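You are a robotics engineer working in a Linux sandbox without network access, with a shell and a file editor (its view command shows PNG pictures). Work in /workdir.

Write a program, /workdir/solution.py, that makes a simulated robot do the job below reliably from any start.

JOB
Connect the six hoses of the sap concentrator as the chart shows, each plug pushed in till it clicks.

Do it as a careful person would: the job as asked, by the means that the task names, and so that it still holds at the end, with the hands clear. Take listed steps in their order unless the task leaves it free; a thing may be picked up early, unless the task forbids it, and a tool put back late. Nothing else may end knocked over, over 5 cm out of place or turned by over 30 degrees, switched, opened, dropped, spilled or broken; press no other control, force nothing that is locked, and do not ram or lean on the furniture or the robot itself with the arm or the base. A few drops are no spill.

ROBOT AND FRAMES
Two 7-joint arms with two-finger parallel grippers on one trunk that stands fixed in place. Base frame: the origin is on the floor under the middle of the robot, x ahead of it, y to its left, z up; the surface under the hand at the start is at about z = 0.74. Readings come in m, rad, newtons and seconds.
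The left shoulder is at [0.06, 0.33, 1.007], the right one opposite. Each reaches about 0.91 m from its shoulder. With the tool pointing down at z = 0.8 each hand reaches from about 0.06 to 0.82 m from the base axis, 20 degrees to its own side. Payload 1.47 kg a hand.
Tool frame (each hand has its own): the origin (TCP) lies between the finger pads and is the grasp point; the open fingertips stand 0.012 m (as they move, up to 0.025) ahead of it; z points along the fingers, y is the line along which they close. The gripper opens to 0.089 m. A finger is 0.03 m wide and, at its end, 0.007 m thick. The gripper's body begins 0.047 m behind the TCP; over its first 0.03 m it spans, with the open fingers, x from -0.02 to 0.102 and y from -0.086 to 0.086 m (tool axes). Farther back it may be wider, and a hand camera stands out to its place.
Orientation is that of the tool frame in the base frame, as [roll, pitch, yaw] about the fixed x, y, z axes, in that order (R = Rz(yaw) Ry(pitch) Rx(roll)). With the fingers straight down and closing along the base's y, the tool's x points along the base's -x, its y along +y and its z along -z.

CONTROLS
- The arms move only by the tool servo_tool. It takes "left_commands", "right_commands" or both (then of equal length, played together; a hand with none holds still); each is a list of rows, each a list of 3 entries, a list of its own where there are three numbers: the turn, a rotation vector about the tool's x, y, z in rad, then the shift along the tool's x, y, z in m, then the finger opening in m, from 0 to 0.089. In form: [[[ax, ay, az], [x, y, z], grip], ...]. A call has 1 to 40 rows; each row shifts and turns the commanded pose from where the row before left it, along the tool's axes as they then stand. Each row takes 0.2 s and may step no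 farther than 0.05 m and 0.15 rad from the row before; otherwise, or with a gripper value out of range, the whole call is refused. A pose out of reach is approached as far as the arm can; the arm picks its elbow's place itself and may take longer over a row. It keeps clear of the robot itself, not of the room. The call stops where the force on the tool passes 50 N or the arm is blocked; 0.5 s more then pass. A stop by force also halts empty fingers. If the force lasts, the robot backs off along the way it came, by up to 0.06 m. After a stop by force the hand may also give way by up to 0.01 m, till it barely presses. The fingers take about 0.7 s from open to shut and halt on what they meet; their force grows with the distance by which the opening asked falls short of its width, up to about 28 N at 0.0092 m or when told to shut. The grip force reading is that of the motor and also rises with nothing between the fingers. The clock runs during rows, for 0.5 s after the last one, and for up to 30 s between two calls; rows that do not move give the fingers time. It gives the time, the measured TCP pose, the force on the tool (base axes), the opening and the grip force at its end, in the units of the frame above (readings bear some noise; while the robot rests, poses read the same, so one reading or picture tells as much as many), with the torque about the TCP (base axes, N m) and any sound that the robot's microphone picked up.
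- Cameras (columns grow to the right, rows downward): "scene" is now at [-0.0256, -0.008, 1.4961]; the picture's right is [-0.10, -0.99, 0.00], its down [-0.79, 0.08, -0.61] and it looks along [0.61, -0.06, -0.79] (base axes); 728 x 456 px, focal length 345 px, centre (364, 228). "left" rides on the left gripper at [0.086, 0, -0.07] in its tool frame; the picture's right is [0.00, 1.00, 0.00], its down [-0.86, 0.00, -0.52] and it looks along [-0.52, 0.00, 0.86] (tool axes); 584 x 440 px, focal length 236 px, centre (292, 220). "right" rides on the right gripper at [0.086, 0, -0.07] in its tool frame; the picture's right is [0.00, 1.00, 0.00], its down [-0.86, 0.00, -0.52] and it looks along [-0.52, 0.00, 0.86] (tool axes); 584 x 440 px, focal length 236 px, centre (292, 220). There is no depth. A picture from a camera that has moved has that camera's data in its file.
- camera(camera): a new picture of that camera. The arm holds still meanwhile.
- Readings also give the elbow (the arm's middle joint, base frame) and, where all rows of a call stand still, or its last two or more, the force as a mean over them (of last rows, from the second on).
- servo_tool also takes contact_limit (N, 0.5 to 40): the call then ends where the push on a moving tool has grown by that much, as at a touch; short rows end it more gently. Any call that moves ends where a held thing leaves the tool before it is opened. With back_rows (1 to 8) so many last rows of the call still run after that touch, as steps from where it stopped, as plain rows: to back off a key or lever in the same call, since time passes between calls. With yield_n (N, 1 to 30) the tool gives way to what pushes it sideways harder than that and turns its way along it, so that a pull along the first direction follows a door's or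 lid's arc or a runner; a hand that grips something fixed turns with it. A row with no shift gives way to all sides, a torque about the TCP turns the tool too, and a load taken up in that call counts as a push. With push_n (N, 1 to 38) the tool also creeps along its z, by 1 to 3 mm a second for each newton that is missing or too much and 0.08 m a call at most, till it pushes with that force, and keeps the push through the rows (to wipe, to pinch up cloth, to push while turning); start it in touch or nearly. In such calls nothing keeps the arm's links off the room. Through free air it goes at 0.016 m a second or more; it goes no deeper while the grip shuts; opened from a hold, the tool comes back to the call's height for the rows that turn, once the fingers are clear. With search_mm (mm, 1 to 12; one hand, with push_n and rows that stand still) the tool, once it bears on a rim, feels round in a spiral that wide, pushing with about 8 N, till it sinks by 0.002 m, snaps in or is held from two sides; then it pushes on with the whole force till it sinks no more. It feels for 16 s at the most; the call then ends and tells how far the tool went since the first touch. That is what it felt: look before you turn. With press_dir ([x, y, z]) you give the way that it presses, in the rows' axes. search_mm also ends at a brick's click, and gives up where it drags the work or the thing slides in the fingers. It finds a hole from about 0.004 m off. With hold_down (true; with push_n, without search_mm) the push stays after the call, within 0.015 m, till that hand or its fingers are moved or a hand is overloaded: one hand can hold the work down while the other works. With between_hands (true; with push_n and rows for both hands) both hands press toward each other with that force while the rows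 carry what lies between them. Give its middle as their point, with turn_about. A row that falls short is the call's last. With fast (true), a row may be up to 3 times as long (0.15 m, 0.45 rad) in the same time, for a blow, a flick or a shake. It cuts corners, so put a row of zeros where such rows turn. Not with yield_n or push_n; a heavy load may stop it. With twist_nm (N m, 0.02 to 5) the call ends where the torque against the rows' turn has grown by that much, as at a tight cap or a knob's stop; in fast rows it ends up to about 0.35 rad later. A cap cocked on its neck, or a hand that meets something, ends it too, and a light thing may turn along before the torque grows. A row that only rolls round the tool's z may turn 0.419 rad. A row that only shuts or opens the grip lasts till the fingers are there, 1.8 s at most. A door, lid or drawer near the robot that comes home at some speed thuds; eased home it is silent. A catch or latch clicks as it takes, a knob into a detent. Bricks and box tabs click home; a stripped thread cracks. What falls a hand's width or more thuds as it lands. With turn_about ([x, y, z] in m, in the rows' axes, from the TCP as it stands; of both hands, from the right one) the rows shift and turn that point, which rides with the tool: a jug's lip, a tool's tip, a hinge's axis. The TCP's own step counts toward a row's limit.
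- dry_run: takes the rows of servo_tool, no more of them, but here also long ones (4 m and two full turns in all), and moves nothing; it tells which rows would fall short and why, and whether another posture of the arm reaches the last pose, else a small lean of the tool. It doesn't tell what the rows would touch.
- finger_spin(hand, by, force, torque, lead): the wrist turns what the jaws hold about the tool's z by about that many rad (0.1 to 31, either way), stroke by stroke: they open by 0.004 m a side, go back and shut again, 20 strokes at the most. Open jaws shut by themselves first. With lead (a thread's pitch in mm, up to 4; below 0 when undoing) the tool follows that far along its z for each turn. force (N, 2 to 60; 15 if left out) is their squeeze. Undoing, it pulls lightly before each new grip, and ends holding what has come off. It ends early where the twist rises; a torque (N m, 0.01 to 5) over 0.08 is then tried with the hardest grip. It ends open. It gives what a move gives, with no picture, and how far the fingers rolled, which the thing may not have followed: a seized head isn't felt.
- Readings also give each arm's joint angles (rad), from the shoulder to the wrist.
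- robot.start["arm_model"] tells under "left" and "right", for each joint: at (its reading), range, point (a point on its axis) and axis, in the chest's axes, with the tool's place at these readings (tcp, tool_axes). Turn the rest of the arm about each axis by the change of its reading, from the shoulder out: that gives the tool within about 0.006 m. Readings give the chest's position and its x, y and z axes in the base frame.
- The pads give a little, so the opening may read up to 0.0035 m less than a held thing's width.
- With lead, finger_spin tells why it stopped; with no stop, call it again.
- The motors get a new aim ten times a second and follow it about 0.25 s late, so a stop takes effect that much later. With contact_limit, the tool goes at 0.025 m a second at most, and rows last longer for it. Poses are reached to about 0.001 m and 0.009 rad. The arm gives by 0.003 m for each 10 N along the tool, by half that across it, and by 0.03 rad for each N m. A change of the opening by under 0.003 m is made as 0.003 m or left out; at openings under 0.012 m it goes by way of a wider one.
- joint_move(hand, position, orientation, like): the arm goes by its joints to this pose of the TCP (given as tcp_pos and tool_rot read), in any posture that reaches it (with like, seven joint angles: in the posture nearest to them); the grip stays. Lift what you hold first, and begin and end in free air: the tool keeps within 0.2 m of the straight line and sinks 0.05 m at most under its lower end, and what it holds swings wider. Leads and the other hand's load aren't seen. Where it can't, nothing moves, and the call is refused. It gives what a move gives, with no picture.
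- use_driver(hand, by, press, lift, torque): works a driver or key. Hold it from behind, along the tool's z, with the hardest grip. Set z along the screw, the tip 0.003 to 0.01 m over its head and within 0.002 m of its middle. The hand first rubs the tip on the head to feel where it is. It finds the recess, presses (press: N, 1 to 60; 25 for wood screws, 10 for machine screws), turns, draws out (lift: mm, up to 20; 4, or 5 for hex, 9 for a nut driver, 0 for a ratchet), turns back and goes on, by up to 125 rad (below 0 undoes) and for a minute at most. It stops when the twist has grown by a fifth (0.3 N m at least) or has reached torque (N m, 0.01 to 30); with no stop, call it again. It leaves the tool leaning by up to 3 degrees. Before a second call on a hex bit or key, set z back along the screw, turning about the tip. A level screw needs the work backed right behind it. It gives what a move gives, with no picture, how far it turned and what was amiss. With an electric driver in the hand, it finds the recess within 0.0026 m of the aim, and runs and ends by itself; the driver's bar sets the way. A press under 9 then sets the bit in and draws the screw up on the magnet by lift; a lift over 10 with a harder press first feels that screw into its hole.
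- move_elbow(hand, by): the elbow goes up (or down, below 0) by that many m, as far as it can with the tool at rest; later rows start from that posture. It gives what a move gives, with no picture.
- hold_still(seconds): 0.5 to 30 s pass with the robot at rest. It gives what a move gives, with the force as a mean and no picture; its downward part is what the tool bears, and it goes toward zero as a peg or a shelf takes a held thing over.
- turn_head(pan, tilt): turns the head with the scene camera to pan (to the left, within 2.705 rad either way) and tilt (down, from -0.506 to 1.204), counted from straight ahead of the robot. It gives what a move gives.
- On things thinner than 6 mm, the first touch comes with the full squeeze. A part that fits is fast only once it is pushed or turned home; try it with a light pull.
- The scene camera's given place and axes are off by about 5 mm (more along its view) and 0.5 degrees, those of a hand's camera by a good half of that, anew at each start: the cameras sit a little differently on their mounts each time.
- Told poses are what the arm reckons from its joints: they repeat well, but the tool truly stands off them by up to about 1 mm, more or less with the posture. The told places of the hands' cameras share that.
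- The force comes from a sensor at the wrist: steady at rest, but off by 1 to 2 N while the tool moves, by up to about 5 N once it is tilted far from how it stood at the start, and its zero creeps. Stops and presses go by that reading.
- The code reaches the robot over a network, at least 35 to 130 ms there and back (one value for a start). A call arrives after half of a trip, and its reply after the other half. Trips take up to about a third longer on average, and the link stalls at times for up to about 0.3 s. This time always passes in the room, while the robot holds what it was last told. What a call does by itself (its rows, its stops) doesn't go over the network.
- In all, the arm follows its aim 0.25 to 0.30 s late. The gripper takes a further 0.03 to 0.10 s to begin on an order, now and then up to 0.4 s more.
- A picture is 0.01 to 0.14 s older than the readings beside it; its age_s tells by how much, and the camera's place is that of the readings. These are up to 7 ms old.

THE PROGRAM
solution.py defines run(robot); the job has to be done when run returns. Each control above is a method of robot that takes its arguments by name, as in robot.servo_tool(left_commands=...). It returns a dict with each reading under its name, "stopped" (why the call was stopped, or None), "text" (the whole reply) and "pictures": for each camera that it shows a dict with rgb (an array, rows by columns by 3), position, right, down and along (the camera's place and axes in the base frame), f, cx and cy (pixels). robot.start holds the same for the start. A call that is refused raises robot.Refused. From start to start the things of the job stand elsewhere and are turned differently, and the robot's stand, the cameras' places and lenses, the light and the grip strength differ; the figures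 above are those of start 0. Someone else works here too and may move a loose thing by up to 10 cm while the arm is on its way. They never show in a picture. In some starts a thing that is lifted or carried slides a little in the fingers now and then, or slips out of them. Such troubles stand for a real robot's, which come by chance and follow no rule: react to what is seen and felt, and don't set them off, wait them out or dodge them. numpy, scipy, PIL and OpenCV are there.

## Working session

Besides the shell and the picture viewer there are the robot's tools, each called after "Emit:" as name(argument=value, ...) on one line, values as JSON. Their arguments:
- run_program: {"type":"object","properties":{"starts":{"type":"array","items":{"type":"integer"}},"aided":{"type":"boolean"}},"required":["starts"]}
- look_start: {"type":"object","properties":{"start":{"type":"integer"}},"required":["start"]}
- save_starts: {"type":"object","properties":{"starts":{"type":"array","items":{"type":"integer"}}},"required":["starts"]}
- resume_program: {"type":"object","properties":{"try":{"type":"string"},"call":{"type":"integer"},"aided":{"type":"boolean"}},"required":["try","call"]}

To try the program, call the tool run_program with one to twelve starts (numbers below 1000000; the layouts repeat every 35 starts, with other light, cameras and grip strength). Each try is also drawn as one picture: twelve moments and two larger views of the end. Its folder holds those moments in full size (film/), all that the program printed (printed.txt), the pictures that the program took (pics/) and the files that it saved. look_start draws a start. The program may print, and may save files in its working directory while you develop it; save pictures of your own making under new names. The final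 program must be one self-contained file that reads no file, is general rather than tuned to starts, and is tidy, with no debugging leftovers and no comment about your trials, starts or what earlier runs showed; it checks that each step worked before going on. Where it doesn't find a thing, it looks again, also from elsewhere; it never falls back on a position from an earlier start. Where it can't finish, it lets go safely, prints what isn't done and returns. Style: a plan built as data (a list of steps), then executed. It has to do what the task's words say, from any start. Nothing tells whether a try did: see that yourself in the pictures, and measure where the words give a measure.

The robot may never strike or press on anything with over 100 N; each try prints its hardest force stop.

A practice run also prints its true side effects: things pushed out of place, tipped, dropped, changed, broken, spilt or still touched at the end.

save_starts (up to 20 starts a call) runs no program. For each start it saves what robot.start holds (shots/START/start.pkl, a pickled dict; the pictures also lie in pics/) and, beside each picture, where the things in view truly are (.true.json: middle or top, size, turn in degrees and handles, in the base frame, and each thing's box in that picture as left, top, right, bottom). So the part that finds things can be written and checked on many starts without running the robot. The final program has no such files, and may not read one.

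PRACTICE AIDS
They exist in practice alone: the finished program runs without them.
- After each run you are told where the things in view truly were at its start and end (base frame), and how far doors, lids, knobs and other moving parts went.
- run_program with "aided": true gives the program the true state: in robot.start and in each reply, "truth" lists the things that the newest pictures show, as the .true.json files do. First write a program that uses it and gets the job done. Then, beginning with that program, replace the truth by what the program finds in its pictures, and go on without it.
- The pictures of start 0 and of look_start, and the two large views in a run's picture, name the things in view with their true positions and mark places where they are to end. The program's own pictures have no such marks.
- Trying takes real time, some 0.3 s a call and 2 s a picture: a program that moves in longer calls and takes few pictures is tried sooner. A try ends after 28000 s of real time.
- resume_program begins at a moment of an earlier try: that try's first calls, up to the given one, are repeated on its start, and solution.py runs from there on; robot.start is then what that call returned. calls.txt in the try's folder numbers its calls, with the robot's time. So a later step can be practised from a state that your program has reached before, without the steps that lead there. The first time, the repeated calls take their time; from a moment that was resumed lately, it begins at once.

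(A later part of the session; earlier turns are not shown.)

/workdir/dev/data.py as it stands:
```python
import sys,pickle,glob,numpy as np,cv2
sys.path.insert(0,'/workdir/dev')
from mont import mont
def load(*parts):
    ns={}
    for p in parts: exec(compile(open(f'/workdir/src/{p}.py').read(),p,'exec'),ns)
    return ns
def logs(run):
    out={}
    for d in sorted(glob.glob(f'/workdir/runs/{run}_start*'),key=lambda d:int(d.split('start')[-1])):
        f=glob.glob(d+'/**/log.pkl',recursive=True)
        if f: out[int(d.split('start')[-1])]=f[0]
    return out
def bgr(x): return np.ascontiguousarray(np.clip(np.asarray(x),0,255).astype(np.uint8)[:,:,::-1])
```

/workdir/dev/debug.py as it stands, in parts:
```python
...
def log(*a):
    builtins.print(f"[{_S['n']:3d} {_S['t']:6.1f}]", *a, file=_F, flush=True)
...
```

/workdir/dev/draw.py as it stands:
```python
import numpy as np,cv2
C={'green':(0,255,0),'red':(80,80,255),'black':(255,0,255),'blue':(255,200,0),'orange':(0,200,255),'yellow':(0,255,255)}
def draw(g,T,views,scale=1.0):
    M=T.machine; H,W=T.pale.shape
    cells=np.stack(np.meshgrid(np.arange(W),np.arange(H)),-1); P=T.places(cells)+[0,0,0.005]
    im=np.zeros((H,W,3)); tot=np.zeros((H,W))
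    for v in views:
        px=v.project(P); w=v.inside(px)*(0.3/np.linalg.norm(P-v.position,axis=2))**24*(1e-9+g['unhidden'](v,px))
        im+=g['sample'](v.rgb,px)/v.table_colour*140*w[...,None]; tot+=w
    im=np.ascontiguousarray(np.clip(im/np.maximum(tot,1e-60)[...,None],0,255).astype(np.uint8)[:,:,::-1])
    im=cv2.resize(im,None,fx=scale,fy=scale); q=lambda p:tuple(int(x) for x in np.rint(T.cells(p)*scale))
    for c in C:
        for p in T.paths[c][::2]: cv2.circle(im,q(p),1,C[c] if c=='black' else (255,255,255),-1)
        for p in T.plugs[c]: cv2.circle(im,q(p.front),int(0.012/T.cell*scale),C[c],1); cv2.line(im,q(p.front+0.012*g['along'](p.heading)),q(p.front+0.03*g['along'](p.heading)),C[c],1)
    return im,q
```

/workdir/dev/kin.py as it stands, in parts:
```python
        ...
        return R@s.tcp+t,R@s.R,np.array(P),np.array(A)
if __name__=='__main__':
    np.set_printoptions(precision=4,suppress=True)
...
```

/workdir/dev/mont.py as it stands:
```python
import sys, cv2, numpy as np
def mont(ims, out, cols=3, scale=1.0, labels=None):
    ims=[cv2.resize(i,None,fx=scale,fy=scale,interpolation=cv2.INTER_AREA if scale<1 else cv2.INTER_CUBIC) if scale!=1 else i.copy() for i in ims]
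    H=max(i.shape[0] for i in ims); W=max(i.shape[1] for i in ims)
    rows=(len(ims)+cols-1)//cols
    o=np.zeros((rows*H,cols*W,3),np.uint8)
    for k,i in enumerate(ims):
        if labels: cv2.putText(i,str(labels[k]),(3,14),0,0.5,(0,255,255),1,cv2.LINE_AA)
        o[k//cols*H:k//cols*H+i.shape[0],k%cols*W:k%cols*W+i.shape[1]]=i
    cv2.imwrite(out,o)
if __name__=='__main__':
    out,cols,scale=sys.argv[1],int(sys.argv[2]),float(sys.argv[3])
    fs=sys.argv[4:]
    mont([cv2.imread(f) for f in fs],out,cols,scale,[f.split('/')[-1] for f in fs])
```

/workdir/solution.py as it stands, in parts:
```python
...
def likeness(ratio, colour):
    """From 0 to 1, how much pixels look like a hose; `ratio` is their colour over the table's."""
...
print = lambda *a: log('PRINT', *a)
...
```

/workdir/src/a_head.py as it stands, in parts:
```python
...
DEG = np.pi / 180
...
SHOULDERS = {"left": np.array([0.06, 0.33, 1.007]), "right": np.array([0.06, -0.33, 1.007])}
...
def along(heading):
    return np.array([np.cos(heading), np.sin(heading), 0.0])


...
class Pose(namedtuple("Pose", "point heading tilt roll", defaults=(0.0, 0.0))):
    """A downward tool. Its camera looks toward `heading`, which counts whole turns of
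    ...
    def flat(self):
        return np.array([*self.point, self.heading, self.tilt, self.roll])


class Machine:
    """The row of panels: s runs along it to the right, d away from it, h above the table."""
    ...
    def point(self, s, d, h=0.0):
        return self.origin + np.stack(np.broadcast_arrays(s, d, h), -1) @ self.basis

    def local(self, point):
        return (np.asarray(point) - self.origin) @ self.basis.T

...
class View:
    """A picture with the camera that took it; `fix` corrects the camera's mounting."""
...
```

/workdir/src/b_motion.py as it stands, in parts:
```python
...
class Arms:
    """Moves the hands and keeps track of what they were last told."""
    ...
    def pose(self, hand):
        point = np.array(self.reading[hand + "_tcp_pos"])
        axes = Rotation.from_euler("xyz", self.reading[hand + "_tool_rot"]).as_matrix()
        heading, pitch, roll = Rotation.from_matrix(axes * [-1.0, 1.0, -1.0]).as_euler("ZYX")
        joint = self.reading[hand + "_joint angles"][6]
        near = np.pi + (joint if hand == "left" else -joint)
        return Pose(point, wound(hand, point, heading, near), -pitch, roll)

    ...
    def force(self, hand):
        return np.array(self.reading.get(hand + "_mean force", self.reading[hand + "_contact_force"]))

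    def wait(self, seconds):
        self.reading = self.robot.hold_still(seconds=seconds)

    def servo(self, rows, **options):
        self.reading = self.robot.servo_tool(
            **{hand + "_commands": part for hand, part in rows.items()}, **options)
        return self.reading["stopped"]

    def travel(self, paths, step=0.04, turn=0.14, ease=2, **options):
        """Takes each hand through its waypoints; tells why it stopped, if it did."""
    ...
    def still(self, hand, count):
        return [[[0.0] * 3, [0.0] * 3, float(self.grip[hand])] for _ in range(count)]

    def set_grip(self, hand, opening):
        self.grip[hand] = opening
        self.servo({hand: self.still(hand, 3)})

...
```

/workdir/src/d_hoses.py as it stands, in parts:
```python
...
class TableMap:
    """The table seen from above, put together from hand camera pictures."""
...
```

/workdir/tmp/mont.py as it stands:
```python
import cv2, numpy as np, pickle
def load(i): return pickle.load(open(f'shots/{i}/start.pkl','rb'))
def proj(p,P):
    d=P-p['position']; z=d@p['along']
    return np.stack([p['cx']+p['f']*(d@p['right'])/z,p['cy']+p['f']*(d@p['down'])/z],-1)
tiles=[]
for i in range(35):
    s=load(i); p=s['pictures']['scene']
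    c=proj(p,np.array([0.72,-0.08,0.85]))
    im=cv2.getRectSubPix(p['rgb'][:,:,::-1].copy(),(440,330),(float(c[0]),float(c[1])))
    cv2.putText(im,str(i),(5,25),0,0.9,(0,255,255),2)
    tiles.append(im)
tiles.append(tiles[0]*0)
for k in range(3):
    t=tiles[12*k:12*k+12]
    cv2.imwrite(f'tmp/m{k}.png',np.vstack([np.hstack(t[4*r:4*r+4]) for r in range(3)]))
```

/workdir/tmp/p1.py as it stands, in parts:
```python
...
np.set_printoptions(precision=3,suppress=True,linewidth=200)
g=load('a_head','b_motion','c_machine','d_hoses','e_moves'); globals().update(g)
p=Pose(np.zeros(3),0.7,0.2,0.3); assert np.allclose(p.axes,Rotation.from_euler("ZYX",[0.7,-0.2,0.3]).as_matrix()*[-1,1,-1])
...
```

```bash
cd /workdir; cat > dev/show.py <<'E'
"""show.py run start [first] [count] [scale]: the surveys of a try with the move that followed each."""
import sys,json,re; sys.path.insert(0,'/workdir/dev')
from data import *
from draw import draw,C
from PIL import Image
g=load('a_head','b_motion','c_machine','d_hoses','e_moves'); globals().update(g)
def pic(d,n,cam):
    j=json.load(open(f'{d}/pics/{n:03d}_{cam}.json')); j['rgb']=np.array(Image.open(f'{d}/pics/{n:03d}_{cam}.png').convert('RGB')); return j
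class Try:
    def __init__(s,run,st):
        s.d=glob.glob(f'/workdir/runs/{run}_start{st}')[0]; s.E=pickle.load(open(s.d+'/log.pkl','rb')); c=[e for e in s.E if e['kind']=='cal'][0]
        s.M=Machine(*c['machine']); s.fix=c['fixes']; s.edges=c['edges']
        s.pics=sorted((int(f.split('/')[-1].split('_')[0]),f.split('_')[-1][:-4]) for f in glob.glob(s.d+'/pics/*.png'))
        s.off=0
    def view(s,n,cam): return View(pic(s.d,n,cam),cam,s.fix.get(cam,np.zeros(6)))
    def upto(s,n,cam): return s.view(max(k for k,c in s.pics if c==cam and k<=n+s.off),cam)
    def surveys(s): return [i for i,e in enumerate(s.E) if e['kind']=='survey']
    def table(s,i):
        V=[s.upto(s.E[i]['n'],h) for h in SHOULDERS]; E=s.edges
        return TableMap(s.M,E,V,(E[0],E[1],-0.12,E[2]),0.001),V
    def picture(s,i,scale):
        T,V=s.table(i); im,q=draw(g,T,V,scale); txt=f"{s.d.split('start')[-1]} n{s.E[i]['n']} seated {len(s.E[i]['seated'])}"
        for e in s.E[i+1:]:
            if e['kind']=='survey': break
            if e['kind']=='move':
                cv2.polylines(im,[np.array([q(p[:3]) for p in e['route']])],False,(255,255,0),1); cv2.circle(im,q(e['route'][0][:3]),3,(255,255,0),-1)
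                txt+=f" {e['action']} {e['colour']} {e['hand']}"
        im=im[int(0.045/0.001*scale):].copy(); cv2.putText(im,txt,(3,im.shape[0]-6),0,0.45,(0,0,0),3); cv2.putText(im,txt,(3,im.shape[0]-6),0,0.45,(255,255,255),1)
        return im
if __name__=='__main__':
    a=sys.argv; first,count=(int(a[3]),int(a[4])) if len(a)>4 else (0,99); scale=float(a[5]) if len(a)>5 else 0.44
    ims=[]
    for st in a[2].split(','):
        t=Try(a[1],st); ims+=[t.picture(i,scale) for i in t.surveys()[first:][:count]]
    h=max(i.shape[0] for i in ims); w=max(i.shape[1] for i in ims)
    mont([cv2.resize(i,(w,h)) for i in ims],'/workdir/tmp/m0.png',max(1,1620//w))
E
python dev/show.py 013 0,16,31,33; grep -v "^\[.*\]    \(servo\|joint\|turn_\)" runs/013_start0/log.txt; sed -n '/MOVE plug_in/,$p' runs/013_start16/log.txt | head -62
```

```text
[ 18   37.3] CAL [0.591 0.29  0.74 ] 7.507431337188858 [-0.22   0.972  0.31 ]
[ 24   51.8] SURVEY 0 gre2/67 red2/67 bla2/67 blu2/67 ora2/67 yel2/67
[ 24   51.8] MOVE shift green left cost 0.34 None over 0.021 [-0.041  0.07   0.027] w 101 -> [-0.041  0.11   0.042] w 102
[ 30   63.0]   SIGHT pitch 0.0 moved [-0.1  1.   0. ] err [-1.6  2.1  0. ] 90
[ 36   70.4]   INHAND take [-19.4  -0.   22.1] err [-0.9 -0.1 -0.5] 90
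[ 44   86.1] SURVEY 0 gre2/67 red2/67 bla2/67 blu2/67 ora2/67 yel2/67
[ 44   86.1] MOVE rake red right cost 0.00 None over 0.040 [0.746 0.043 0.026] w 110 -> [0.746 0.126 0.026] w 113
[ 55  114.2] SURVEY 0 gre2/67 red2/67 bla2/67 blu2/67 ora2/67 yel2/67
[ 55  114.2] MOVE plug_in yellow right cost 1.81 valve out over 0.021 [0.338 0.149 0.027] w 82 -> [0.778 0.058 0.105] w 23
[ 61  124.6] PRINT yellow hose: the plug is not where it was
[ 67  133.8] SURVEY 0 gre2/67 red2/67 bla2/67 blu2/67 ora2/67 yel2/67
[ 67  133.8] MOVE plug_in yellow right cost 3.31 valve out over 0.021 [0.338 0.149 0.027] w 83 -> [0.778 0.058 0.105] w 23
[ 73  144.1] PRINT yellow hose: the plug is not where it was
[ 79  153.1] SURVEY 0 gre2/67 red2/67 bla2/67 blu2/67 ora2/67 yel2/67
[ 79  153.1] MOVE shift yellow right cost 0.73 None over 0.055 [0.361 0.144 0.025] w 78 -> [0.361 0.17  0.04 ] w 77
[ 96  183.4] SURVEY 0 gre2/67 red2/67 bla2/67 blu2/67 ora2/67 yel2/67
[ 96  183.4] LIMIT
[ 46  110.0] MOVE plug_in green left cost 0.86 sap tank out over 0.021 [0.002 0.237 0.027] w 131 -> [0.    0.058 0.105] w 5
[ 47  113.1]    joint r 0  [901.9 409.8 310. ] F [-0.1 -0.4  0.1] w 0.0
[ 48  116.0]    joint l 0  [-36.  178.9 309.7] F [-0.1  0.1  0.2] w 0.0
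[ 49  118.4]    servo l 8  [-36.4 178.9 106.5] F [-0.   0.1  0. ] w 21.9
[ 51  120.2]    servo l 4  [  1.5 238.   76.6] F [-0.1 -0.   0. ] w 21.9
[ 52  120.2]   SIGHT pitch 0.0 moved [0.7 1.2 0. ] err [-0.2  0.8  0.2] 86
[ 54  122.5]    servo l 5  [  1.4 238.7  38.6] F [-0.2  0.2  0.1] w 21.9
[ 55  125.3]    servo l 11 {'contact_limit': 3} [  1.7 239.2  26. ] F [-0.2  0.1  0.2] w 21.9 STOP stopped in row 11 (left hand): the force on the tool changed by as much as was asked; the commanded pose now l
[ 56  126.2]    servo l 1  [  1.9 239.   27.1] F [-0.   0.1  0. ] w 21.9
[ 57  127.7]    servo l 3  [  1.8 239.   27. ] F [ 0.   0.1 -0. ] w 14.1
[ 58  127.7]   INHAND take [-19.4   0.   21.9] err [-0.2 -0.6 -0.4] 86
[ 59  136.1]    servo l 38  [  0.3  58.5 104.1] F [-0.4 -0.2 -0.2] w 14.1
[ 60  136.1]   INHAND gate [-19.4   0.   21.9] err [-0.3 -0.1 -1.4] 86
[ 61  138.0]    servo l 5  [ 0.4 45.2 75.4] F [-0.3  0.2 -0.2] w 14.1
[ 62  139.8]    servo l 6 {'push_n': 10} [ 0.3 34.7 77.2] F [-0.8  5.3  2. ] w 14.1
[ 63  141.7]    servo l 6 {'push_n': 20} [ 0.2 30.2 77. ] F [-1.4 15.1  3.1] w 14.1
[ 64  143.6]    servo l 6 {'push_n': 30} [-0.1 20.6 75.7] F [-0.8 22.   1.1] w 14.1 HEARD snap
[ 65  144.9]    servo l 3  [-0.1 20.7 75.5] F [  1.3   0.5 -14.7] w 14.1
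[ 66  146.3]    servo l 3  [-0.2 20.8 75.5] F [  2.3   1.3 -15.7] w 14.1
[ 67  147.6]    servo l 3  [-0.2 20.8 75.5] F [  2.6  -1.  -16.6] w 14.1
[ 68  149.9]    servo l 3  [-0.6 18.4 79. ] F [ 0.5  3.2 -2.1] w 21.9
[ 69  152.2]    servo l 8  [ -1.2  28.6 313.1] F [-0.3  0.1  0. ] w 21.9
[ 70  154.3]    joint l 0  [ 99.9 164.2 349.8] F [-0.1 -0.1  0.1] w 21.9
[ 71  157.0]    joint r 0  [661.4 164.9 349.9] F [-0.2 -0.4  0.1] w 0.0
[ 73  157.0] SURVEY 1 gre1/67 red2/67 bla2/67 blu2/67 ora2/67 yel2/67
[ 73  157.0] MOVE plug_in green right cost 1.28 pump in over 0.021 [0.197 0.214 0.027] w 236 -> [0.235 0.058 0.105] w 325
[ 74  160.6]    joint l 0  [-294.1  300.9  310. ] F [ 0.1  0.  -0.1] w 21.9
[ 75  166.6]    joint r 0  [212.5 282.  309.1] F [ 0.2 -0.2  0.3] w 0.0
[ 76  168.9]    servo r 8  [211.9 282.2 107.5] F [-0.3 -0.2  0.3] w 21.9
[ 78  170.6]    servo r 4  [196.1 213.1  77.8] F [ 0.3 -0.4  0. ] w 21.9
[ 79  170.6]   SIGHT pitch 0.0 moved [-0.6 -0.3  0. ] err [-2.3 -1.   0.2] 90
[ 81  172.8]    servo r 5  [195.9 215.1  39.9] F [ 0.3 -0.2  0.1] w 21.9
[ 82  175.7]    servo r 11 {'contact_limit': 3} [195.8 214.8  27.2] F [ 0.3 -0.2  0.7] w 21.9 STOP stopped in row 11 (right hand): the force on the tool changed by as much as was asked; the commanded pose now 
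[ 83  176.6]    servo r 1  [197.2 214.8  28.1] F [ 0.4 -0.2  0. ] w 21.9
[ 84  178.0]    servo r 3  [197.1 214.8  28. ] F [ 0.4 -0.1  0. ] w 14.1
[ 85  178.0]   INHAND take [-19.1  -0.   22.7] err [-2.  -0.1 -0.2] 90
[ 86  188.0]    servo r 16 {'contact_limit': 8} [235.6  57.7 105.3] F [-0.1 -0.  -0.2] w 14.1
[ 87  188.0]   INHAND gate [-19.1  -0.   22.7] err [-1.9 -0.9  0.2] 90
[ 88  189.8]    servo r 5  [235.7  43.8  75.9] F [0.1 0.  0. ] w 14.1
[ 89  191.7]    servo r 6 {'push_n': 10} [234.7  34.2  77.4] F [1.1 5.8 2.1] w 14.1
[ 90  193.6]    servo r 6 {'push_n': 20} [234.4  27.3  78. ] F [ 2.2 14.5  3.2] w 14.1
[ 91  195.5]    servo r 6 {'push_n': 30} [234.6  26.2  78.5] F [ 2.7 26.7  3. ] w 14.1
[ 92  197.3]    servo r 6 {'push_n': 38} [234.8  20.   77.9] F [ 2.  32.6  0.9] w 14.1 HEARD snap
[ 93  198.6]    servo r 3  [235.2  20.5  77.8] F [-10.9   2.7  -9.9] w 14.1
[ 94  199.9]    servo r 3  [235.5  20.5  77.8] F [-11.9   0.3 -10.7] w 14.1
[ 95  201.2]    servo r 3  [235.6  20.5  77.9] F [-11.8   0.4 -10.7] w 14.1
[ 96  203.2]    servo r 3  [235.5  20.6  77.8] F [-0.2  0.1 -0. ] w 21.9
[ 97  205.9]    servo r 10  [334.  168.  315.9] F [ 0.1 -0.4  0. ] w 21.9
[ 97  205.9] PRINT the right hand fell short
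[ 98  212.9]    joint r 0  [660.6 165.2 349.8] F [ 0.  -0.2  0.2] w 21.9
[ 99  215.8]    joint l 0  [ 99.6 165.3 350. ] F [ 0.2 -0.3  0. ] w 21.9
[101  215.8] SURVEY 2 gre0/76 red2/67 bla2/67 blu2/67 ora2/67 yel2/67
[101  215.8] MOVE plug_in black left cost 0.77 filter out over 0.021 [-0.078  0.116  0.027] w 52 -> [0.155 0.058 0.105] w 22
[102  219.0]    joint r 0  [901.9 411.  310. ] F [-0.1 -0.3  0.1] w 21.9
[103  221.3]    joint l 0  [-116.2  174.5  309.8] F [ 0.  -0.2  0.1] w 21.9
[104  224.4]    servo l 8  [-116.7  174.8  107.3] F [-0.6 -0.2  0.1] w 21.9
[106  226.3]    servo l 4  [-77.7 115.9  76.9] F [-0.1 -0.1  0.1] w 21.9
[107  226.3]   SIGHT pitch 0.0 moved [-1.5  1.   0. ] err [-0.6  1.   0.2] 90
[109  228.6]    servo l 5  [-77.9 117.8  38.4] F [ 0.1 -0.5  0. ] w 21.9
[110  231.5]    servo l 11 {'contact_limit': 3} [-77.6 117.8  26. ] F [-0.1 -0.4  0.6] w 21.9 STOP stopped in row 11 (left hand): the force on the tool changed by as much as was asked; the commanded pose now l
[111  232.3]    servo l 1  [-77.8 118.1  26.8] F [-0.2 -0.   0. ] w 21.9
[112  233.8]    servo l 3  [-77.6 118.1  26.7] F [-0.  -0.   0.1] w 14.1
```

View /workdir/tmp/m0.png

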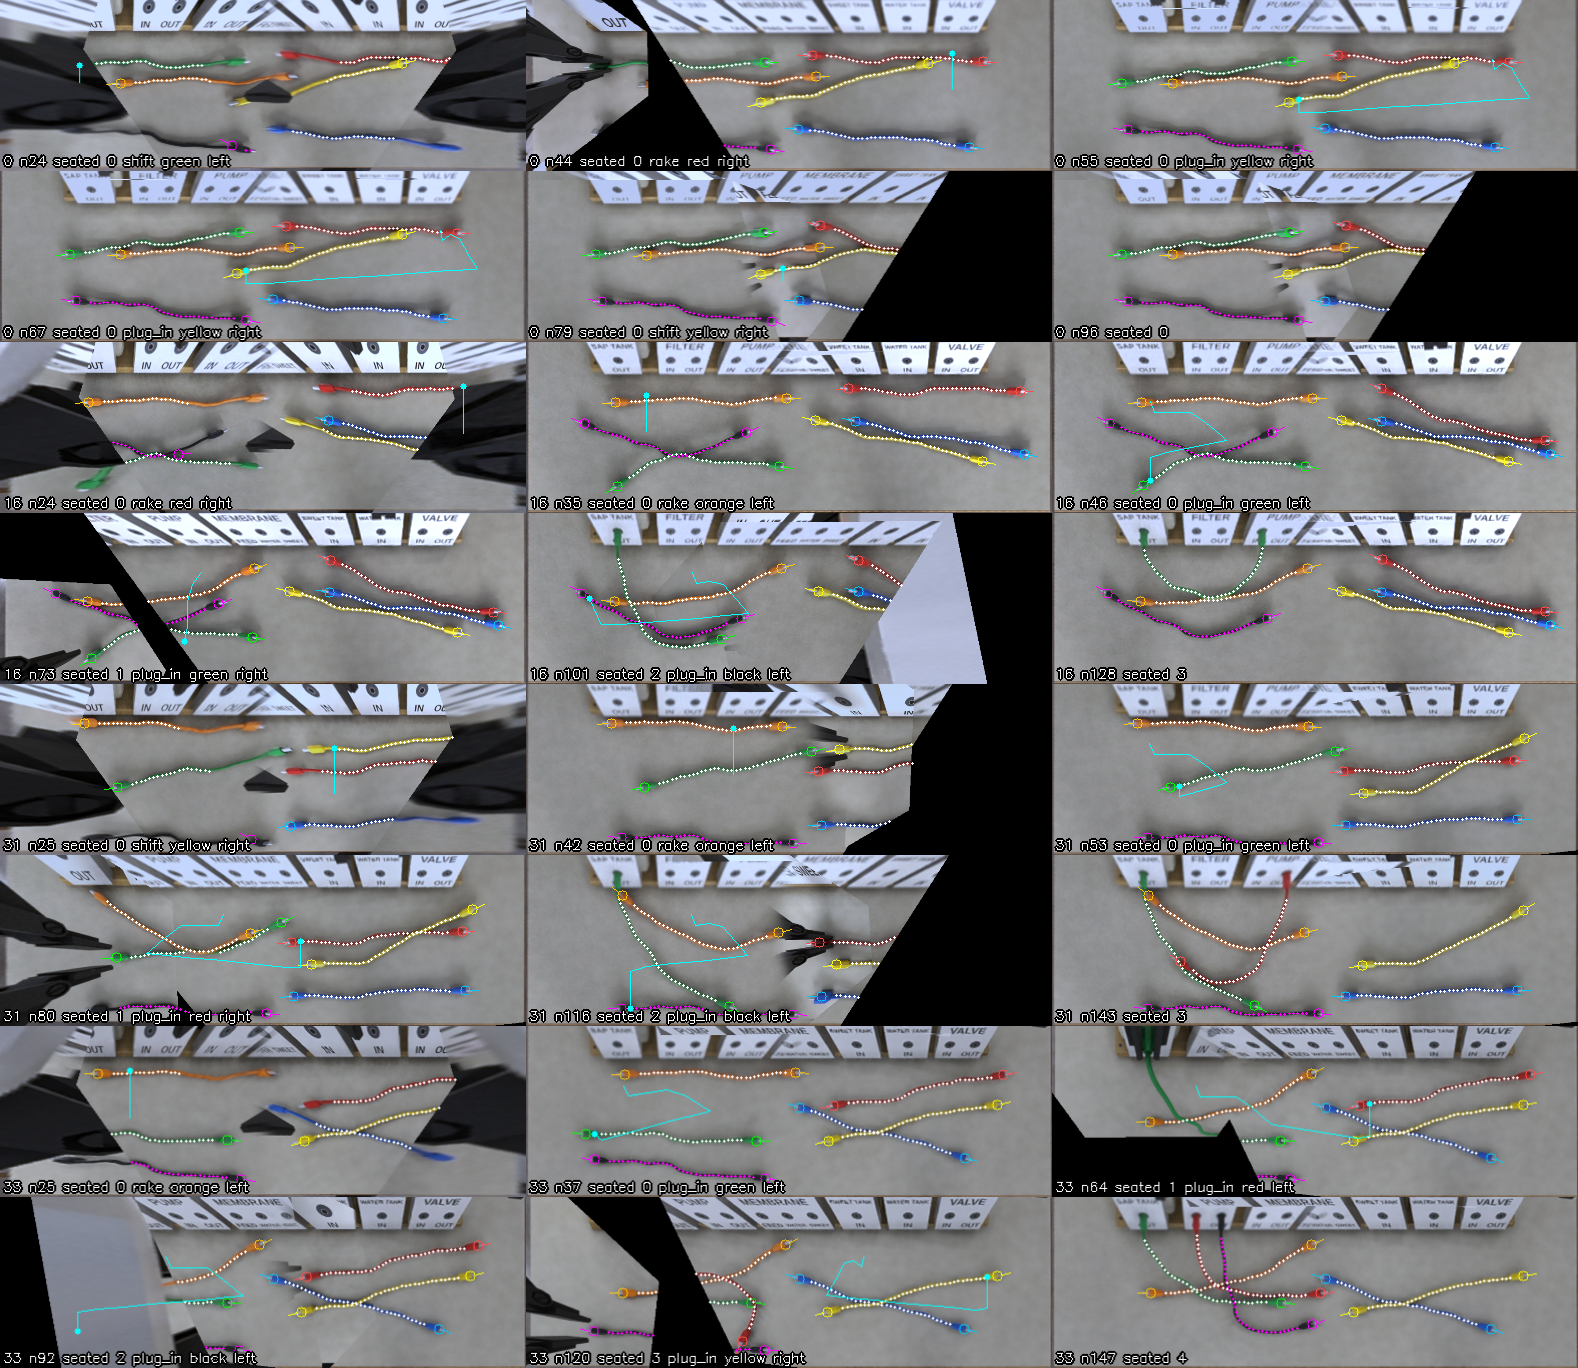

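```bash
cd /workdir; ls runs/013_start0/pics | grep png | tr '\n' ' '; echo; grep -n camera runs/013_start0/calls.txt | cut -d' ' -f1 | tr '\n' ' '; tail -3 runs/013_start0/calls.txt; cat runs/013_start0/pics/000_left.json; grep -h -B1 "PRINT" runs/013_start{31,33}/log.txt; grep -h -A2 "STOP" runs/013_start*/log.txt | grep -v "as much as" | grep STOP; grep -h -A9 "MOVE rake" runs/013_start31/log.txt
```

```text
000_left.png 000_right.png 000_scene.png 005_scene.png 007_left.png 010_right.png 012_left.png 013_right.png 017_left.png 018_right.png 021_left.png 022_right.png 028_left.png 029_right.png 034_left.png 037_left.png 044_left.png 053_left.png 054_right.png 068_left.png 069_right.png 074_right.png 077_right.png 083_left.png 084_right.png 089_right.png 091_right.png 097_left.png 098_right.png 103_right.png 117_left.png 118_right.png 
4:4 6:6 8:8 10:10 11:11 14:14 15:15 17:17 18:18 23:23 24:24 28:28 30:30 36:36 43:43 44:44 54:54 55:55 59:59 61:61 66:66 67:67 71:71 73:73 78:78 79:79 83:83 95:95 96:96 94 183.4 s joint_move
95 183.5 s camera
96 183.6 s camera
{"position": [0.3378, 0.1863, 1.1098], "right": [-0.0015, 1.0, 0.0011], "down": [0.8565, 0.0007, 0.5163], "along": [0.5163, 0.0016, -0.8565], "f": 235.7, "cx": 292.0, "cy": 220.0, "age_s": 0.104}[ 76  155.1]    servo l 8  [ -1.4  68.6 316.3] F [ 0.2  0.1 -0.1] w 22.1
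[ 76  155.1] PRINT the left hand fell short
--
[112  225.9]    servo r 9  [349.4 107.5 316.1] F [-0.6  0.1 -0.6] w 22.1
[112  225.9] PRINT the right hand fell short
--
[139  275.4]    servo l 9  [132.4  88.7 316. ] F [-0.1 -0.2  0.1] w 22.1
[139  275.4] PRINT the left hand fell short
--
[ 33   69.5]    joint_move REFUSED it found no way there; nothing moved
[ 33   69.5] PRINT the left arm finds no way: it found no way there; nothing moved
--
[ 60  118.2]    servo l 8  [ -0.2  24.8 315.8] F [-0.3 -0.1 -0.3] w 22.0
[ 60  118.2] PRINT the left hand fell short
--
[ 88  164.9]    servo l 8  [104.3  21.2 320.6] F [ 0.1 -0.2 -0.3] w 22.0
[ 88  164.9] PRINT the left hand fell short
--
[116  207.1]    servo l 8  [153.   20.9 317.9] F [ 0.2 -0.1 -0.6] w 22.0
[116  207.1] PRINT the left hand fell short
--
[143  250.5]    servo r 8  [543.7  24.  316.7] F [ 0.2  0.1 -0.5] w 22.0
[143  250.5] PRINT the right hand fell short
[104  212.5]    servo r 6 {'push_n': 10, 'search_mm': 5} [285.1  27.6  78. ] F [-0.2  7.   0.4] w 14.0 STOP stopped in row 6 (right hand): it sank and bears again, or is held from two sides; the commanded pose is now t
[ 42   86.4] MOVE rake orange left cost 0.82 None over 0.085 [0.25  0.023 0.025] w 116 -> [0.25  0.129 0.026] w 121
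[ 43   90.7]    joint r 0  [891.4 297.7 309.7] F [ 0.1 -0.3 -0.4] w 22.1
[ 44   93.5]    joint l 0  [225.2 126.9 310. ] F [0.1 0.1 0.4] w 88.8
[ 45   96.3]    servo l 7  [250.7  81.2 125.7] F [ 0.5 -0.3 -0.3] w 0.0
[ 46   98.4]    servo l 7  [250.7  41.3  52.6] F [ 0.1 -0.4  0. ] w 0.0
[ 47  103.0]    servo l 19 {'contact_limit': 4} [250.8  22.3  23.1] F [ 0.5 -0.5  1.1] w 0.0 STOP stopped in row 19 (left hand): the force on the tool changed by as much as was asked; the commanded pose now l
[ 48  108.5]    servo l 24 {'contact_limit': 12} [249.7 129.5  25.3] F [ 0.2 -0.2  0. ] w 0.0
[ 49  111.1]    servo l 10  [244.9 139.  309.9] F [ 0.1 -0.   0.1] w 0.0
[ 50  114.0]    joint l 0  [ 99.8 164.5 350.3] F [ 0.3 -0.1 -0.1] w 0.0
[ 51  116.4]    joint r 0  [660.8 165.9 350.1] F [ 0.   0.  -0.2] w 22.1
```

```bash
cd /workdir; python - <<'E'
s=open('dev/show.py').read()
s=s.replace("""        s.off=0
""","""        calls=[int(l.split()[0]) for l in open(s.d+'/calls.txt') if l.strip().endswith('camera')]
        s.pics=[p for p in s.pics if p[0]>0]; total=len(open(s.d+'/calls.txt').read().strip().split('\\n'))
        s.off=c.get('off',0); calls=calls[len(calls)-len(s.pics):]; s.file={n:p for n,p in zip(calls,s.pics)}
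""").replace("""    def upto(s,n,cam): return s.view(max(k for k,c in s.pics if c==cam and k<=n+s.off),cam)""","""    def upto(s,n,cam): return s.view(*s.file[max(k for k,p in s.file.items() if p[1]==cam and k<=n+s.off)])
    def at(s,n): return s.view(*s.file[n+s.off])""")
open('dev/show.py','w').write(s)
E
cat > tmp/y1.py <<'E'
import sys; sys.path.insert(0,'dev')
from show import *
t=Try('013',0); ims=[]
for n in (59,61):
    v=t.at(n); P=t.M.point(0.32,0.152); s,d,_=t.M.local(P)
    T=TableMap(t.M,t.edges,[v],(s-.07,s+.07,d-.07,d+.07),0.0006); print(T.plugs['yellow'])
    ims+=[bgr(v.rgb),cv2.resize(draw(g,T,[v],1)[0],(440,440)),cv2.resize(bgr(np.dstack([T.likeness['yellow']]*2+[T.pale])*255),(440,440))]
cv2.imwrite('tmp/m0.png',np.vstack([np.hstack(ims[:3]),np.hstack(ims[3:])]))
E
python tmp/y1.py
cat > dev/e8.py <<'E'

def run(robot):
    arms=Arms(robot); hand='left'; n=along(5.0*DEG)
    def show(tag): print(tag,np.round(arms.pose(hand).flat()*1000,1),np.round(arms.force(hand),1),arms.reading['left_ft_torque'],arms.reading['stopped'])
    arms.grip[hand]=0.0; show('start'); way=(n@arms.pose(hand).axes).tolist()
    for k in range(2):
        arms.servo({hand:arms.still(hand,6)},push_n=1,press_dir=way,yield_n=1); show('A')
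    arms.set_grip(hand,0.022); show('open')
    arms.wait(1); show('wait')
E
cat src/a_head.py src/b_motion.py dev/e8.py > solution.py
```

```text
[Plug(colour='yellow', front=array([ 0.47530589, -0.03977459,  0.7470491 ]), heading=np.float64(1.9547687622336491), pitch=0.0)]
[]
```

Emit:
resume_program(try="runs/013_start16", call=64)

```text
start 16: the program ran to its end; ended at 151 s after 4 calls; force stops 0; side effects: none; picture: runs/014_start16/film.png
truly, at the start (base frame, m): green hose middle [0.426, 0.157, 0.747]; green hose plug middle [0.36, 0.324, 0.747], turned -51.0 degrees; green hose plug middle [0.436, -0.029, 0.747], turned -3.0 degrees; red hose middle [0.639, -0.369, 0.744]; red hose plug middle [0.625, -0.181, 0.747], turned 6.0 degrees; red hose plug middle [0.654, -0.557, 0.747], turned 6.0 degrees; black hose middle [0.46, 0.228, 0.747]; black hose plug middle [0.49, 0.41, 0.747], turned -18.0 degrees; black hose plug middle [0.501, 0.053, 0.747], turned -61.0 degrees; blue hose middle [0.534, -0.392, 0.744]; blue hose plug middle [0.553, -0.204, 0.747], turned -4.0 degrees; blue hose plug middle [0.514, -0.579, 0.747], turned -5.0 degrees; orange hose middle [0.567, 0.156, 0.744]; orange hose plug middle [0.545, 0.344, 0.747], turned 9.0 degrees; orange hose plug middle [0.589, -0.031, 0.747], turned 9.0 degrees; yellow hose middle [0.518, -0.301, 0.744]
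truly, at the end (base frame, m): green hose middle [0.452, 0.257, 0.762]; green hose plug middle [0.6, 0.334, 0.796], turned -48.0 degrees; green hose plug middle [0.417, 0.104, 0.747], turned -160.0 degrees; red hose middle [0.569, -0.378, 0.744]; red hose plug middle [0.625, -0.198, 0.747], turned -17.0 degrees; red hose plug middle [0.543, -0.564, 0.747], turned 3.0 degrees; black hose middle [0.44, 0.238, 0.744]; black hose plug middle [0.49, 0.415, 0.747], turned -28.0 degrees; black hose plug middle [0.468, 0.06, 0.747], turned 26.0 degrees; blue hose middle [0.534, -0.392, 0.744]; blue hose plug middle [0.553, -0.204, 0.747], turned -4.0 degrees; blue hose plug middle [0.514, -0.579, 0.747], turned -5.0 degrees; orange hose middle [0.516, 0.154, 0.744]; orange hose plug middle [0.482, 0.338, 0.747], turned 0.0 degrees; orange hose plug middle [0.588, -0.019, 0.747], turned 25.0 degrees; yellow hose middle [0.518, -0.301, 0.744]
start [5.859e+02 3.335e+02 8.160e+02 8.060e+01 5.800e+01 6.000e-01] [-22.   -1.2   1.1] [-0.02, 0.31, 0.02] None
A [585.4 333.4 815.4  78.6  80.   -1.6] [-5.4 -0.8 -5.5] [-0.02, 0.18, -0.02] None
A [585.3 333.4 815.1  80.6  89.   -1.6] [-1.9 -0.4  0.5] [-0.03, -0.07, 0.0] None
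open [585.3 333.4 815.1  80.6  87.   -1.6] [-0.1  0.  -0. ] [-0.01, -0.02, -0.02] None
wait [585.3 333.4 815.1  80.6  87.   -1.6] [-0.1  0.1  0. ] [0.02, 0.01, -0.01] None
```

View /workdir/tmp/m0.png

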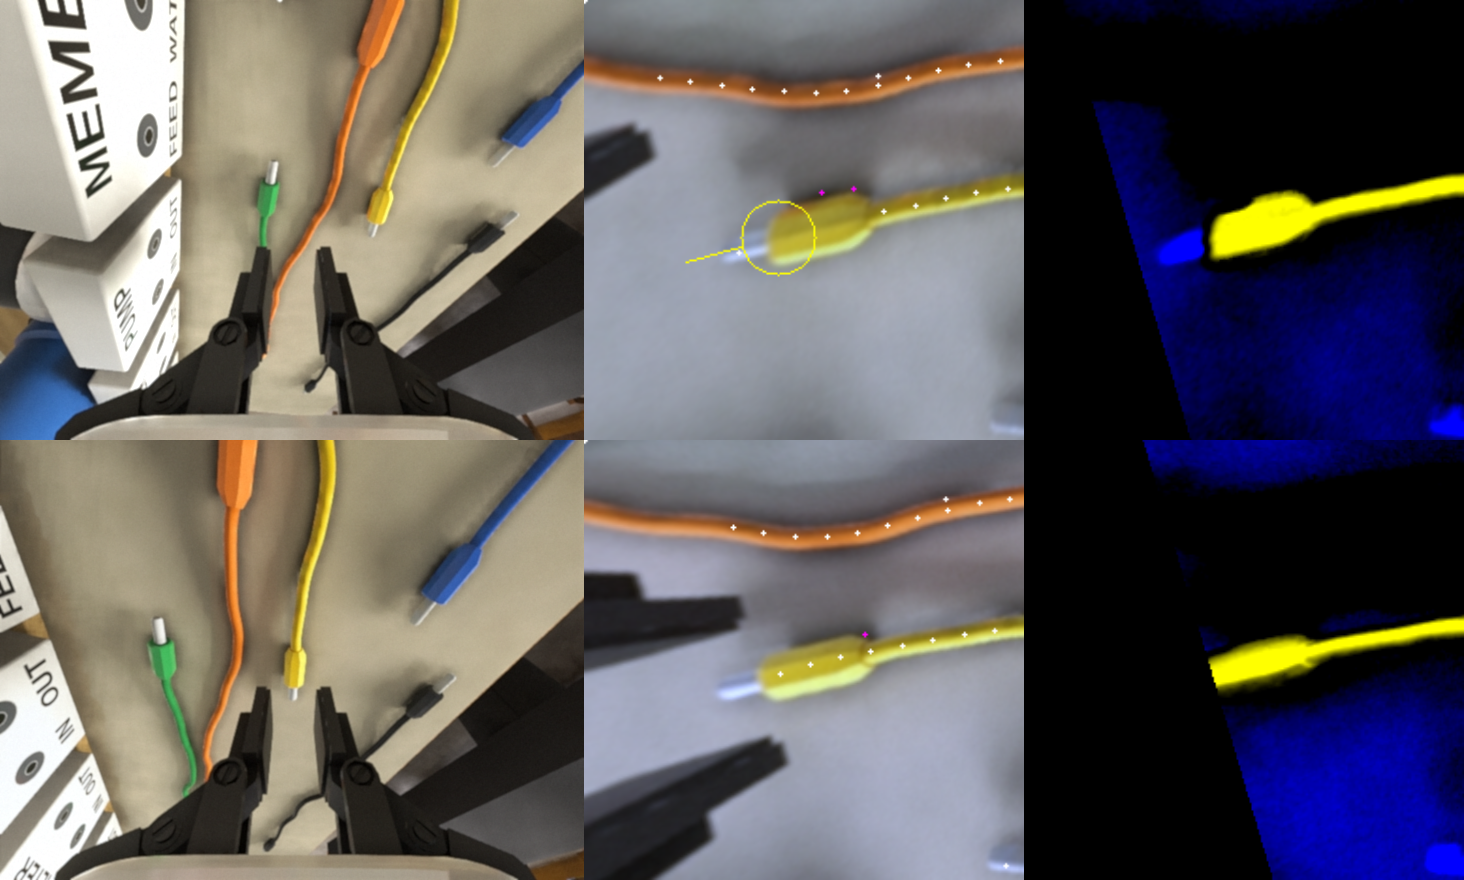

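```bash
cd /workdir; grep -h "push_n\|INHAND gate" runs/013_start{31,33}/log.txt | cut -c1-120; grep -B6 -A6 REFUSED runs/013_start33/log.txt | cut -c1-150; python dev/show.py 013 16,31,33 2 9
```

```text
[ 67  139.9]   INHAND gate [-20.2   0.   22.5] err [-0.3 -0.1 -1.2] 91
[ 69  143.4]    servo l 6 {'push_n': 10} [-0.2 32.1 76.1] F [-0.3  4.8  1.8] w 14.0
[ 70  145.2]    servo l 6 {'push_n': 20} [-0.4 25.4 76.6] F [-0.5 14.6  4.1] w 14.0
[ 71  147.1]    servo l 6 {'push_n': 30} [-0.3 20.4 76.7] F [-0.1 24.7  3.2] w 14.0 HEARD snap
[ 95  190.2]   INHAND gate [-19.2  -0.   22. ] err [-1.7 -0.6 -0.5] 90
[ 97  193.7]    servo r 6 {'push_n': 10} [285.1  39.   74.8] F [1.3 7.2 1. ] w 14.0
[ 98  195.5]    servo r 6 {'push_n': 20} [285.1  39.   75.7] F [ 2.4 17.5  2.2] w 14.0
[104  212.5]    servo r 6 {'push_n': 10, 'search_mm': 5} [285.1  27.6  78. ] F [-0.2  7.   0.4] w 14.0 STOP stopped in r
[105  214.3]    servo r 6 {'push_n': 20} [284.9  27.2  78.1] F [ 2.8 16.2  3. ] w 14.0
[106  216.1]    servo r 6 {'push_n': 30} [284.7  24.5  77.9] F [ 2.3 26.3  2.1] w 14.0
[107  217.9]    servo r 6 {'push_n': 38} [284.4  17.9  77.2] F [ 1.4 32.5  0.6] w 14.0 HEARD snap
[130  260.4]   INHAND gate [-19.6  -0.   22.4] err [ 0.7  0.1 -1.3] 90
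[132  263.9]    servo l 6 {'push_n': 10} [154.8  32.3  76.6] F [0.6 4.4 0.6] w 14.0
[133  265.7]    servo l 6 {'push_n': 20} [154.8  25.7  77.1] F [-0.4 14.7  3.5] w 14.0
[134  267.5]    servo l 6 {'push_n': 30} [154.7  20.3  77.2] F [-1.1 25.1  3.4] w 14.0 HEARD snap
[ 51  103.2]   INHAND gate [-19.8   0.   22.6] err [-1.   0.2 -1.1] 90
[ 53  106.6]    servo l 6 {'push_n': 10} [-0.1 34.4 76.8] F [0.2 4.4 0.9] w 14.0
[ 54  108.4]    servo l 6 {'push_n': 20} [ 0.1 26.5 77.1] F [ 0.1 13.8  3.3] w 14.0
[ 55  110.1]    servo l 6 {'push_n': 30} [ 0.2 21.3 77.6] F [-0.2 24.6  2. ] w 14.0 HEARD snap
[ 78  148.8]   INHAND gate [-19.6  -0.   22.7] err [-1.1  0.1 -1.3] 91
[ 80  152.2]    servo l 6 {'push_n': 10} [105.   34.9  76.8] F [-0.1  4.6  1.8] w 14.0
[ 81  153.9]    servo l 6 {'push_n': 20} [105.2  27.2  77.2] F [-0.7 14.   3.8] w 14.0
[ 82  155.7]    servo l 6 {'push_n': 30} [105.3  25.5  78.2] F [-0.2 26.4  3.6] w 14.0
[ 83  157.5]    servo l 6 {'push_n': 38} [104.9  19.4  77.2] F [-0.1 32.6  1.6] w 14.0 HEARD snap
[107  192.6]   INHAND gate [-19.2  -0.   22.7] err [-0.1 -0.3 -0.9] 90
[109  196.1]    servo l 6 {'push_n': 10} [154.9  31.9  76.8] F [1.1 4.6 1.5] w 14.0
[110  197.8]    servo l 6 {'push_n': 20} [155.1  25.   77.4] F [ 0.4 14.3  3.9] w 14.0
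[111  199.6]    servo l 6 {'push_n': 30} [155.2  19.8  77.4] F [-0.6 25.1  3.4] w 14.0 HEARD snap
[134  235.9]   INHAND gate [-19.8  -0.   22.5]
[136  239.3]    servo r 6 {'push_n': 10} [542.9  36.1  76.7] F [0.3 5.3 1.8] w 14.0
[137  241.2]    servo r 6 {'push_n': 20} [542.8  27.3  76.5] F [ 0.6 12.5  3.5] w 14.0
[138  242.9]    servo r 6 {'push_n': 30} [542.8  22.3  76.7] F [ 0.5 24.6  3.3] w 14.0 HEARD snap
[ 27   51.5]    joint l 0  [ 72.7  82.6 310. ] F [ 0.2 -0.2 -0.2] w 88.8
[ 28   54.0]    servo l 7  [ 73.5  81.5 125.9] F [0.5 0.1 0.1] w 0.0
[ 29   56.0]    servo l 7  [72.9 40.9 52.8] F [ 0.4  0.1 -0.2] w 0.0
[ 30   60.7]    servo l 19 {'contact_limit': 4} [72.3 21.8 23. ] F [ 0.5 -0.3  1.1] w 0.0 STOP stopped in row 19 (left hand): the force on the tool ch
[ 31   66.8]    servo l 24 {'contact_limit': 12} [ 73.5 130.   25.5] F [ 0.2 -0.2 -0.2] w 0.0
[ 32   69.5]    servo l 10  [ 73.3 129.2 310.5] F [-0.1 -0.2 -0.4] w 0.0
[ 33   69.5]    joint_move REFUSED it found no way there; nothing moved
[ 33   69.5] PRINT the left arm finds no way: it found no way there; nothing moved
[ 34   75.1]    joint l 0  [100.3 165.4 349.6] F [-0.3 -0.1  0. ] w 0.0
[ 35   76.9]    joint r 0  [659.3 165.2 349.5] F [ 0.1 -0.   0.2] w 88.8
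[ 37   76.9] SURVEY 0 gre2/67 red2/67 bla2/67 blu2/67 ora2/67 yel2/67
[ 37   76.9] MOVE plug_in green left cost 0.49 sap tank out over 0.021 [-0.065  0.167  0.027] w 73 -> [0.    0.058 0.105] w -2
[ 38   80.4]    joint r 0  [927.7 223.9 310.2] F [-0.1  0.1  0.2] w 88.8
```

View /workdir/tmp/m0.png

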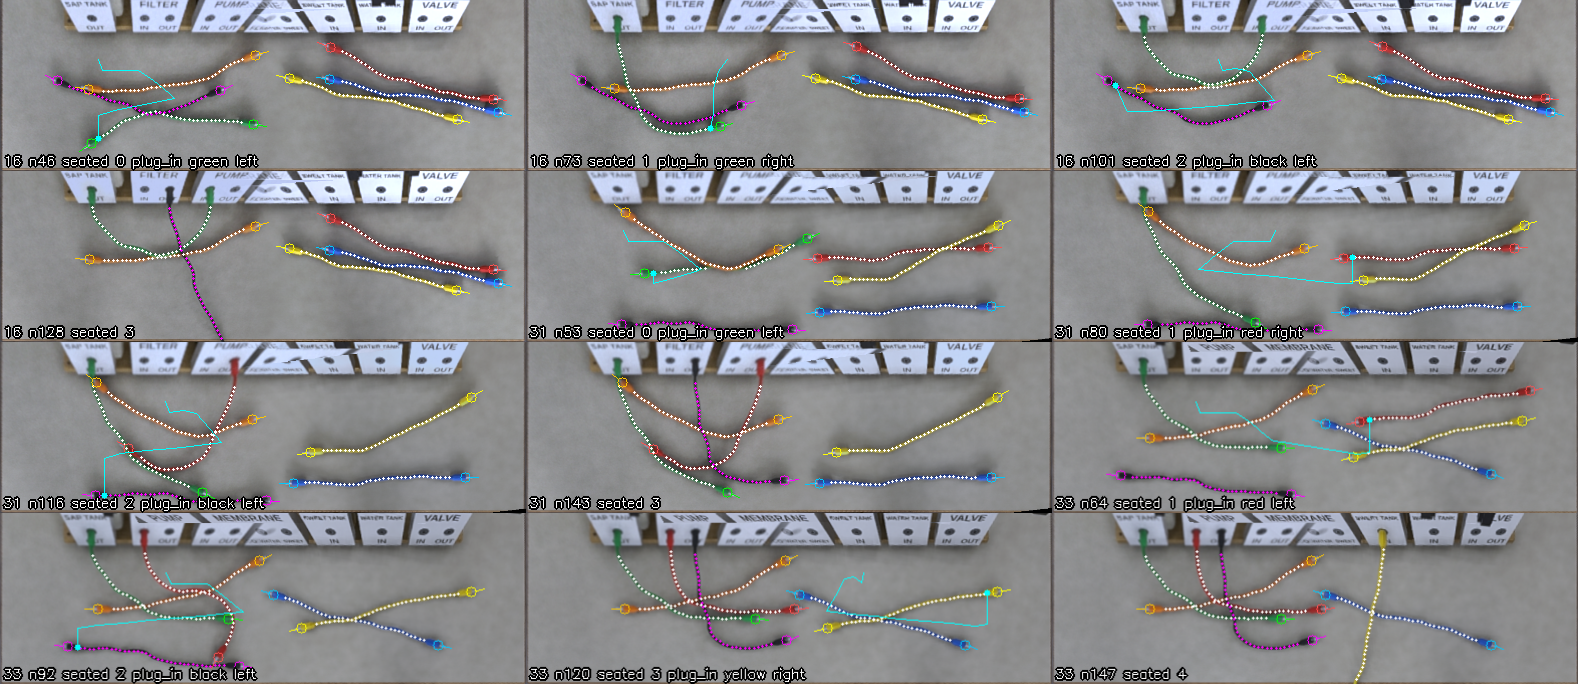

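```bash
cd /workdir; sed -n '/101  215.8\] MOVE/,$p' runs/013_start16/log.txt | sed -n '10,16p'; cat > dev/e9.py <<'E'

import pickle
def run(robot):
    E=pickle.load(open('/workdir/runs/013_start16/log.pkl','rb')); c=[e for e in E if e['kind']=='cal'][0]; M=Machine(*c['machine'])
    mv=[e for e in E if e['kind']=='move'][4]; route=[Pose(f[:3],*f[3:]) for f in mv['route']][1:]
    arms=Arms(robot); hand=mv['hand']; arms.grip[hand]=0.0
    def show(k):
        r=robot.camera(camera='scene'); p=arms.pose(hand)
        T=[t for t in r['truth'] if t['name']=='black hose plug']; t=max(T,key=lambda t:np.linalg.norm(t['centre']-p.point))
        print(k,np.round(M.local(p.point)*1000),round((p.heading-M.heading)/DEG),'tail',np.round(M.local(t['centre'])*1000),t['tilt'])
    n=len(route)
    cuts=[n-12,n-10,n-8,n-7,n-6,n-5,n-4,n-3,n-2,n]
    a=0
    for b in cuts:
        arms.travel({hand:route[a:b]},step=0.03,turn=0.12); a=b; show(b)
        if b==n-10: arms.wait(3); show('w')
E
python - <<'E'
import pickle,numpy as np
E=pickle.load(open('/workdir/runs/013_start16/log.pkl','rb')); c=[e for e in E if e['kind']=='cal'][0]; mv=[e for e in E if e['kind']=='move'][4]
s=open('/workdir/dev/e9.py').read()
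a=s.index("    E=pickle"); b=s.index("    arms=Arms")
s=s[:a]+f"    M=Machine(*{[float(x) for x in c['machine']]}); mv=dict(hand='{mv['hand']}'); route=[Pose(np.array(f[:3]),*f[3:]) for f in {np.round(mv['route'],5).tolist()}][1:]\n"+s[b:]
open('/workdir/dev/e9.py','w').write(s)
E
cat src/a_head.py src/b_motion.py dev/e9.py > solution.py
```

```text
[112  233.8]    servo l 3  [-77.6 118.1  26.7] F [-0.  -0.   0.1] w 14.1
[113  233.8]   INHAND take [-19.6  -0.   21.6] err [-0.1 -0.2 -0.4] 90
[114  242.3]    servo l 38  [154.7  57.5 104.3] F [ 0.1 -0.1  0. ] w 14.1
[115  242.3]   INHAND gate [-19.6  -0.   21.6] err [-0.8 -0.4  0.2] 90
[116  244.1]    servo l 5  [154.9  44.3  74.6] F [ 0.1  0.1 -0.1] w 14.1
[117  246.0]    servo l 6 {'push_n': 10} [155.1  34.2  76.1] F [0.1 4.2 1.1] w 14.1
[118  247.8]    servo l 6 {'push_n': 20} [155.3  25.9  76.1] F [ 0.4 12.6  3.4] w 14.1
```

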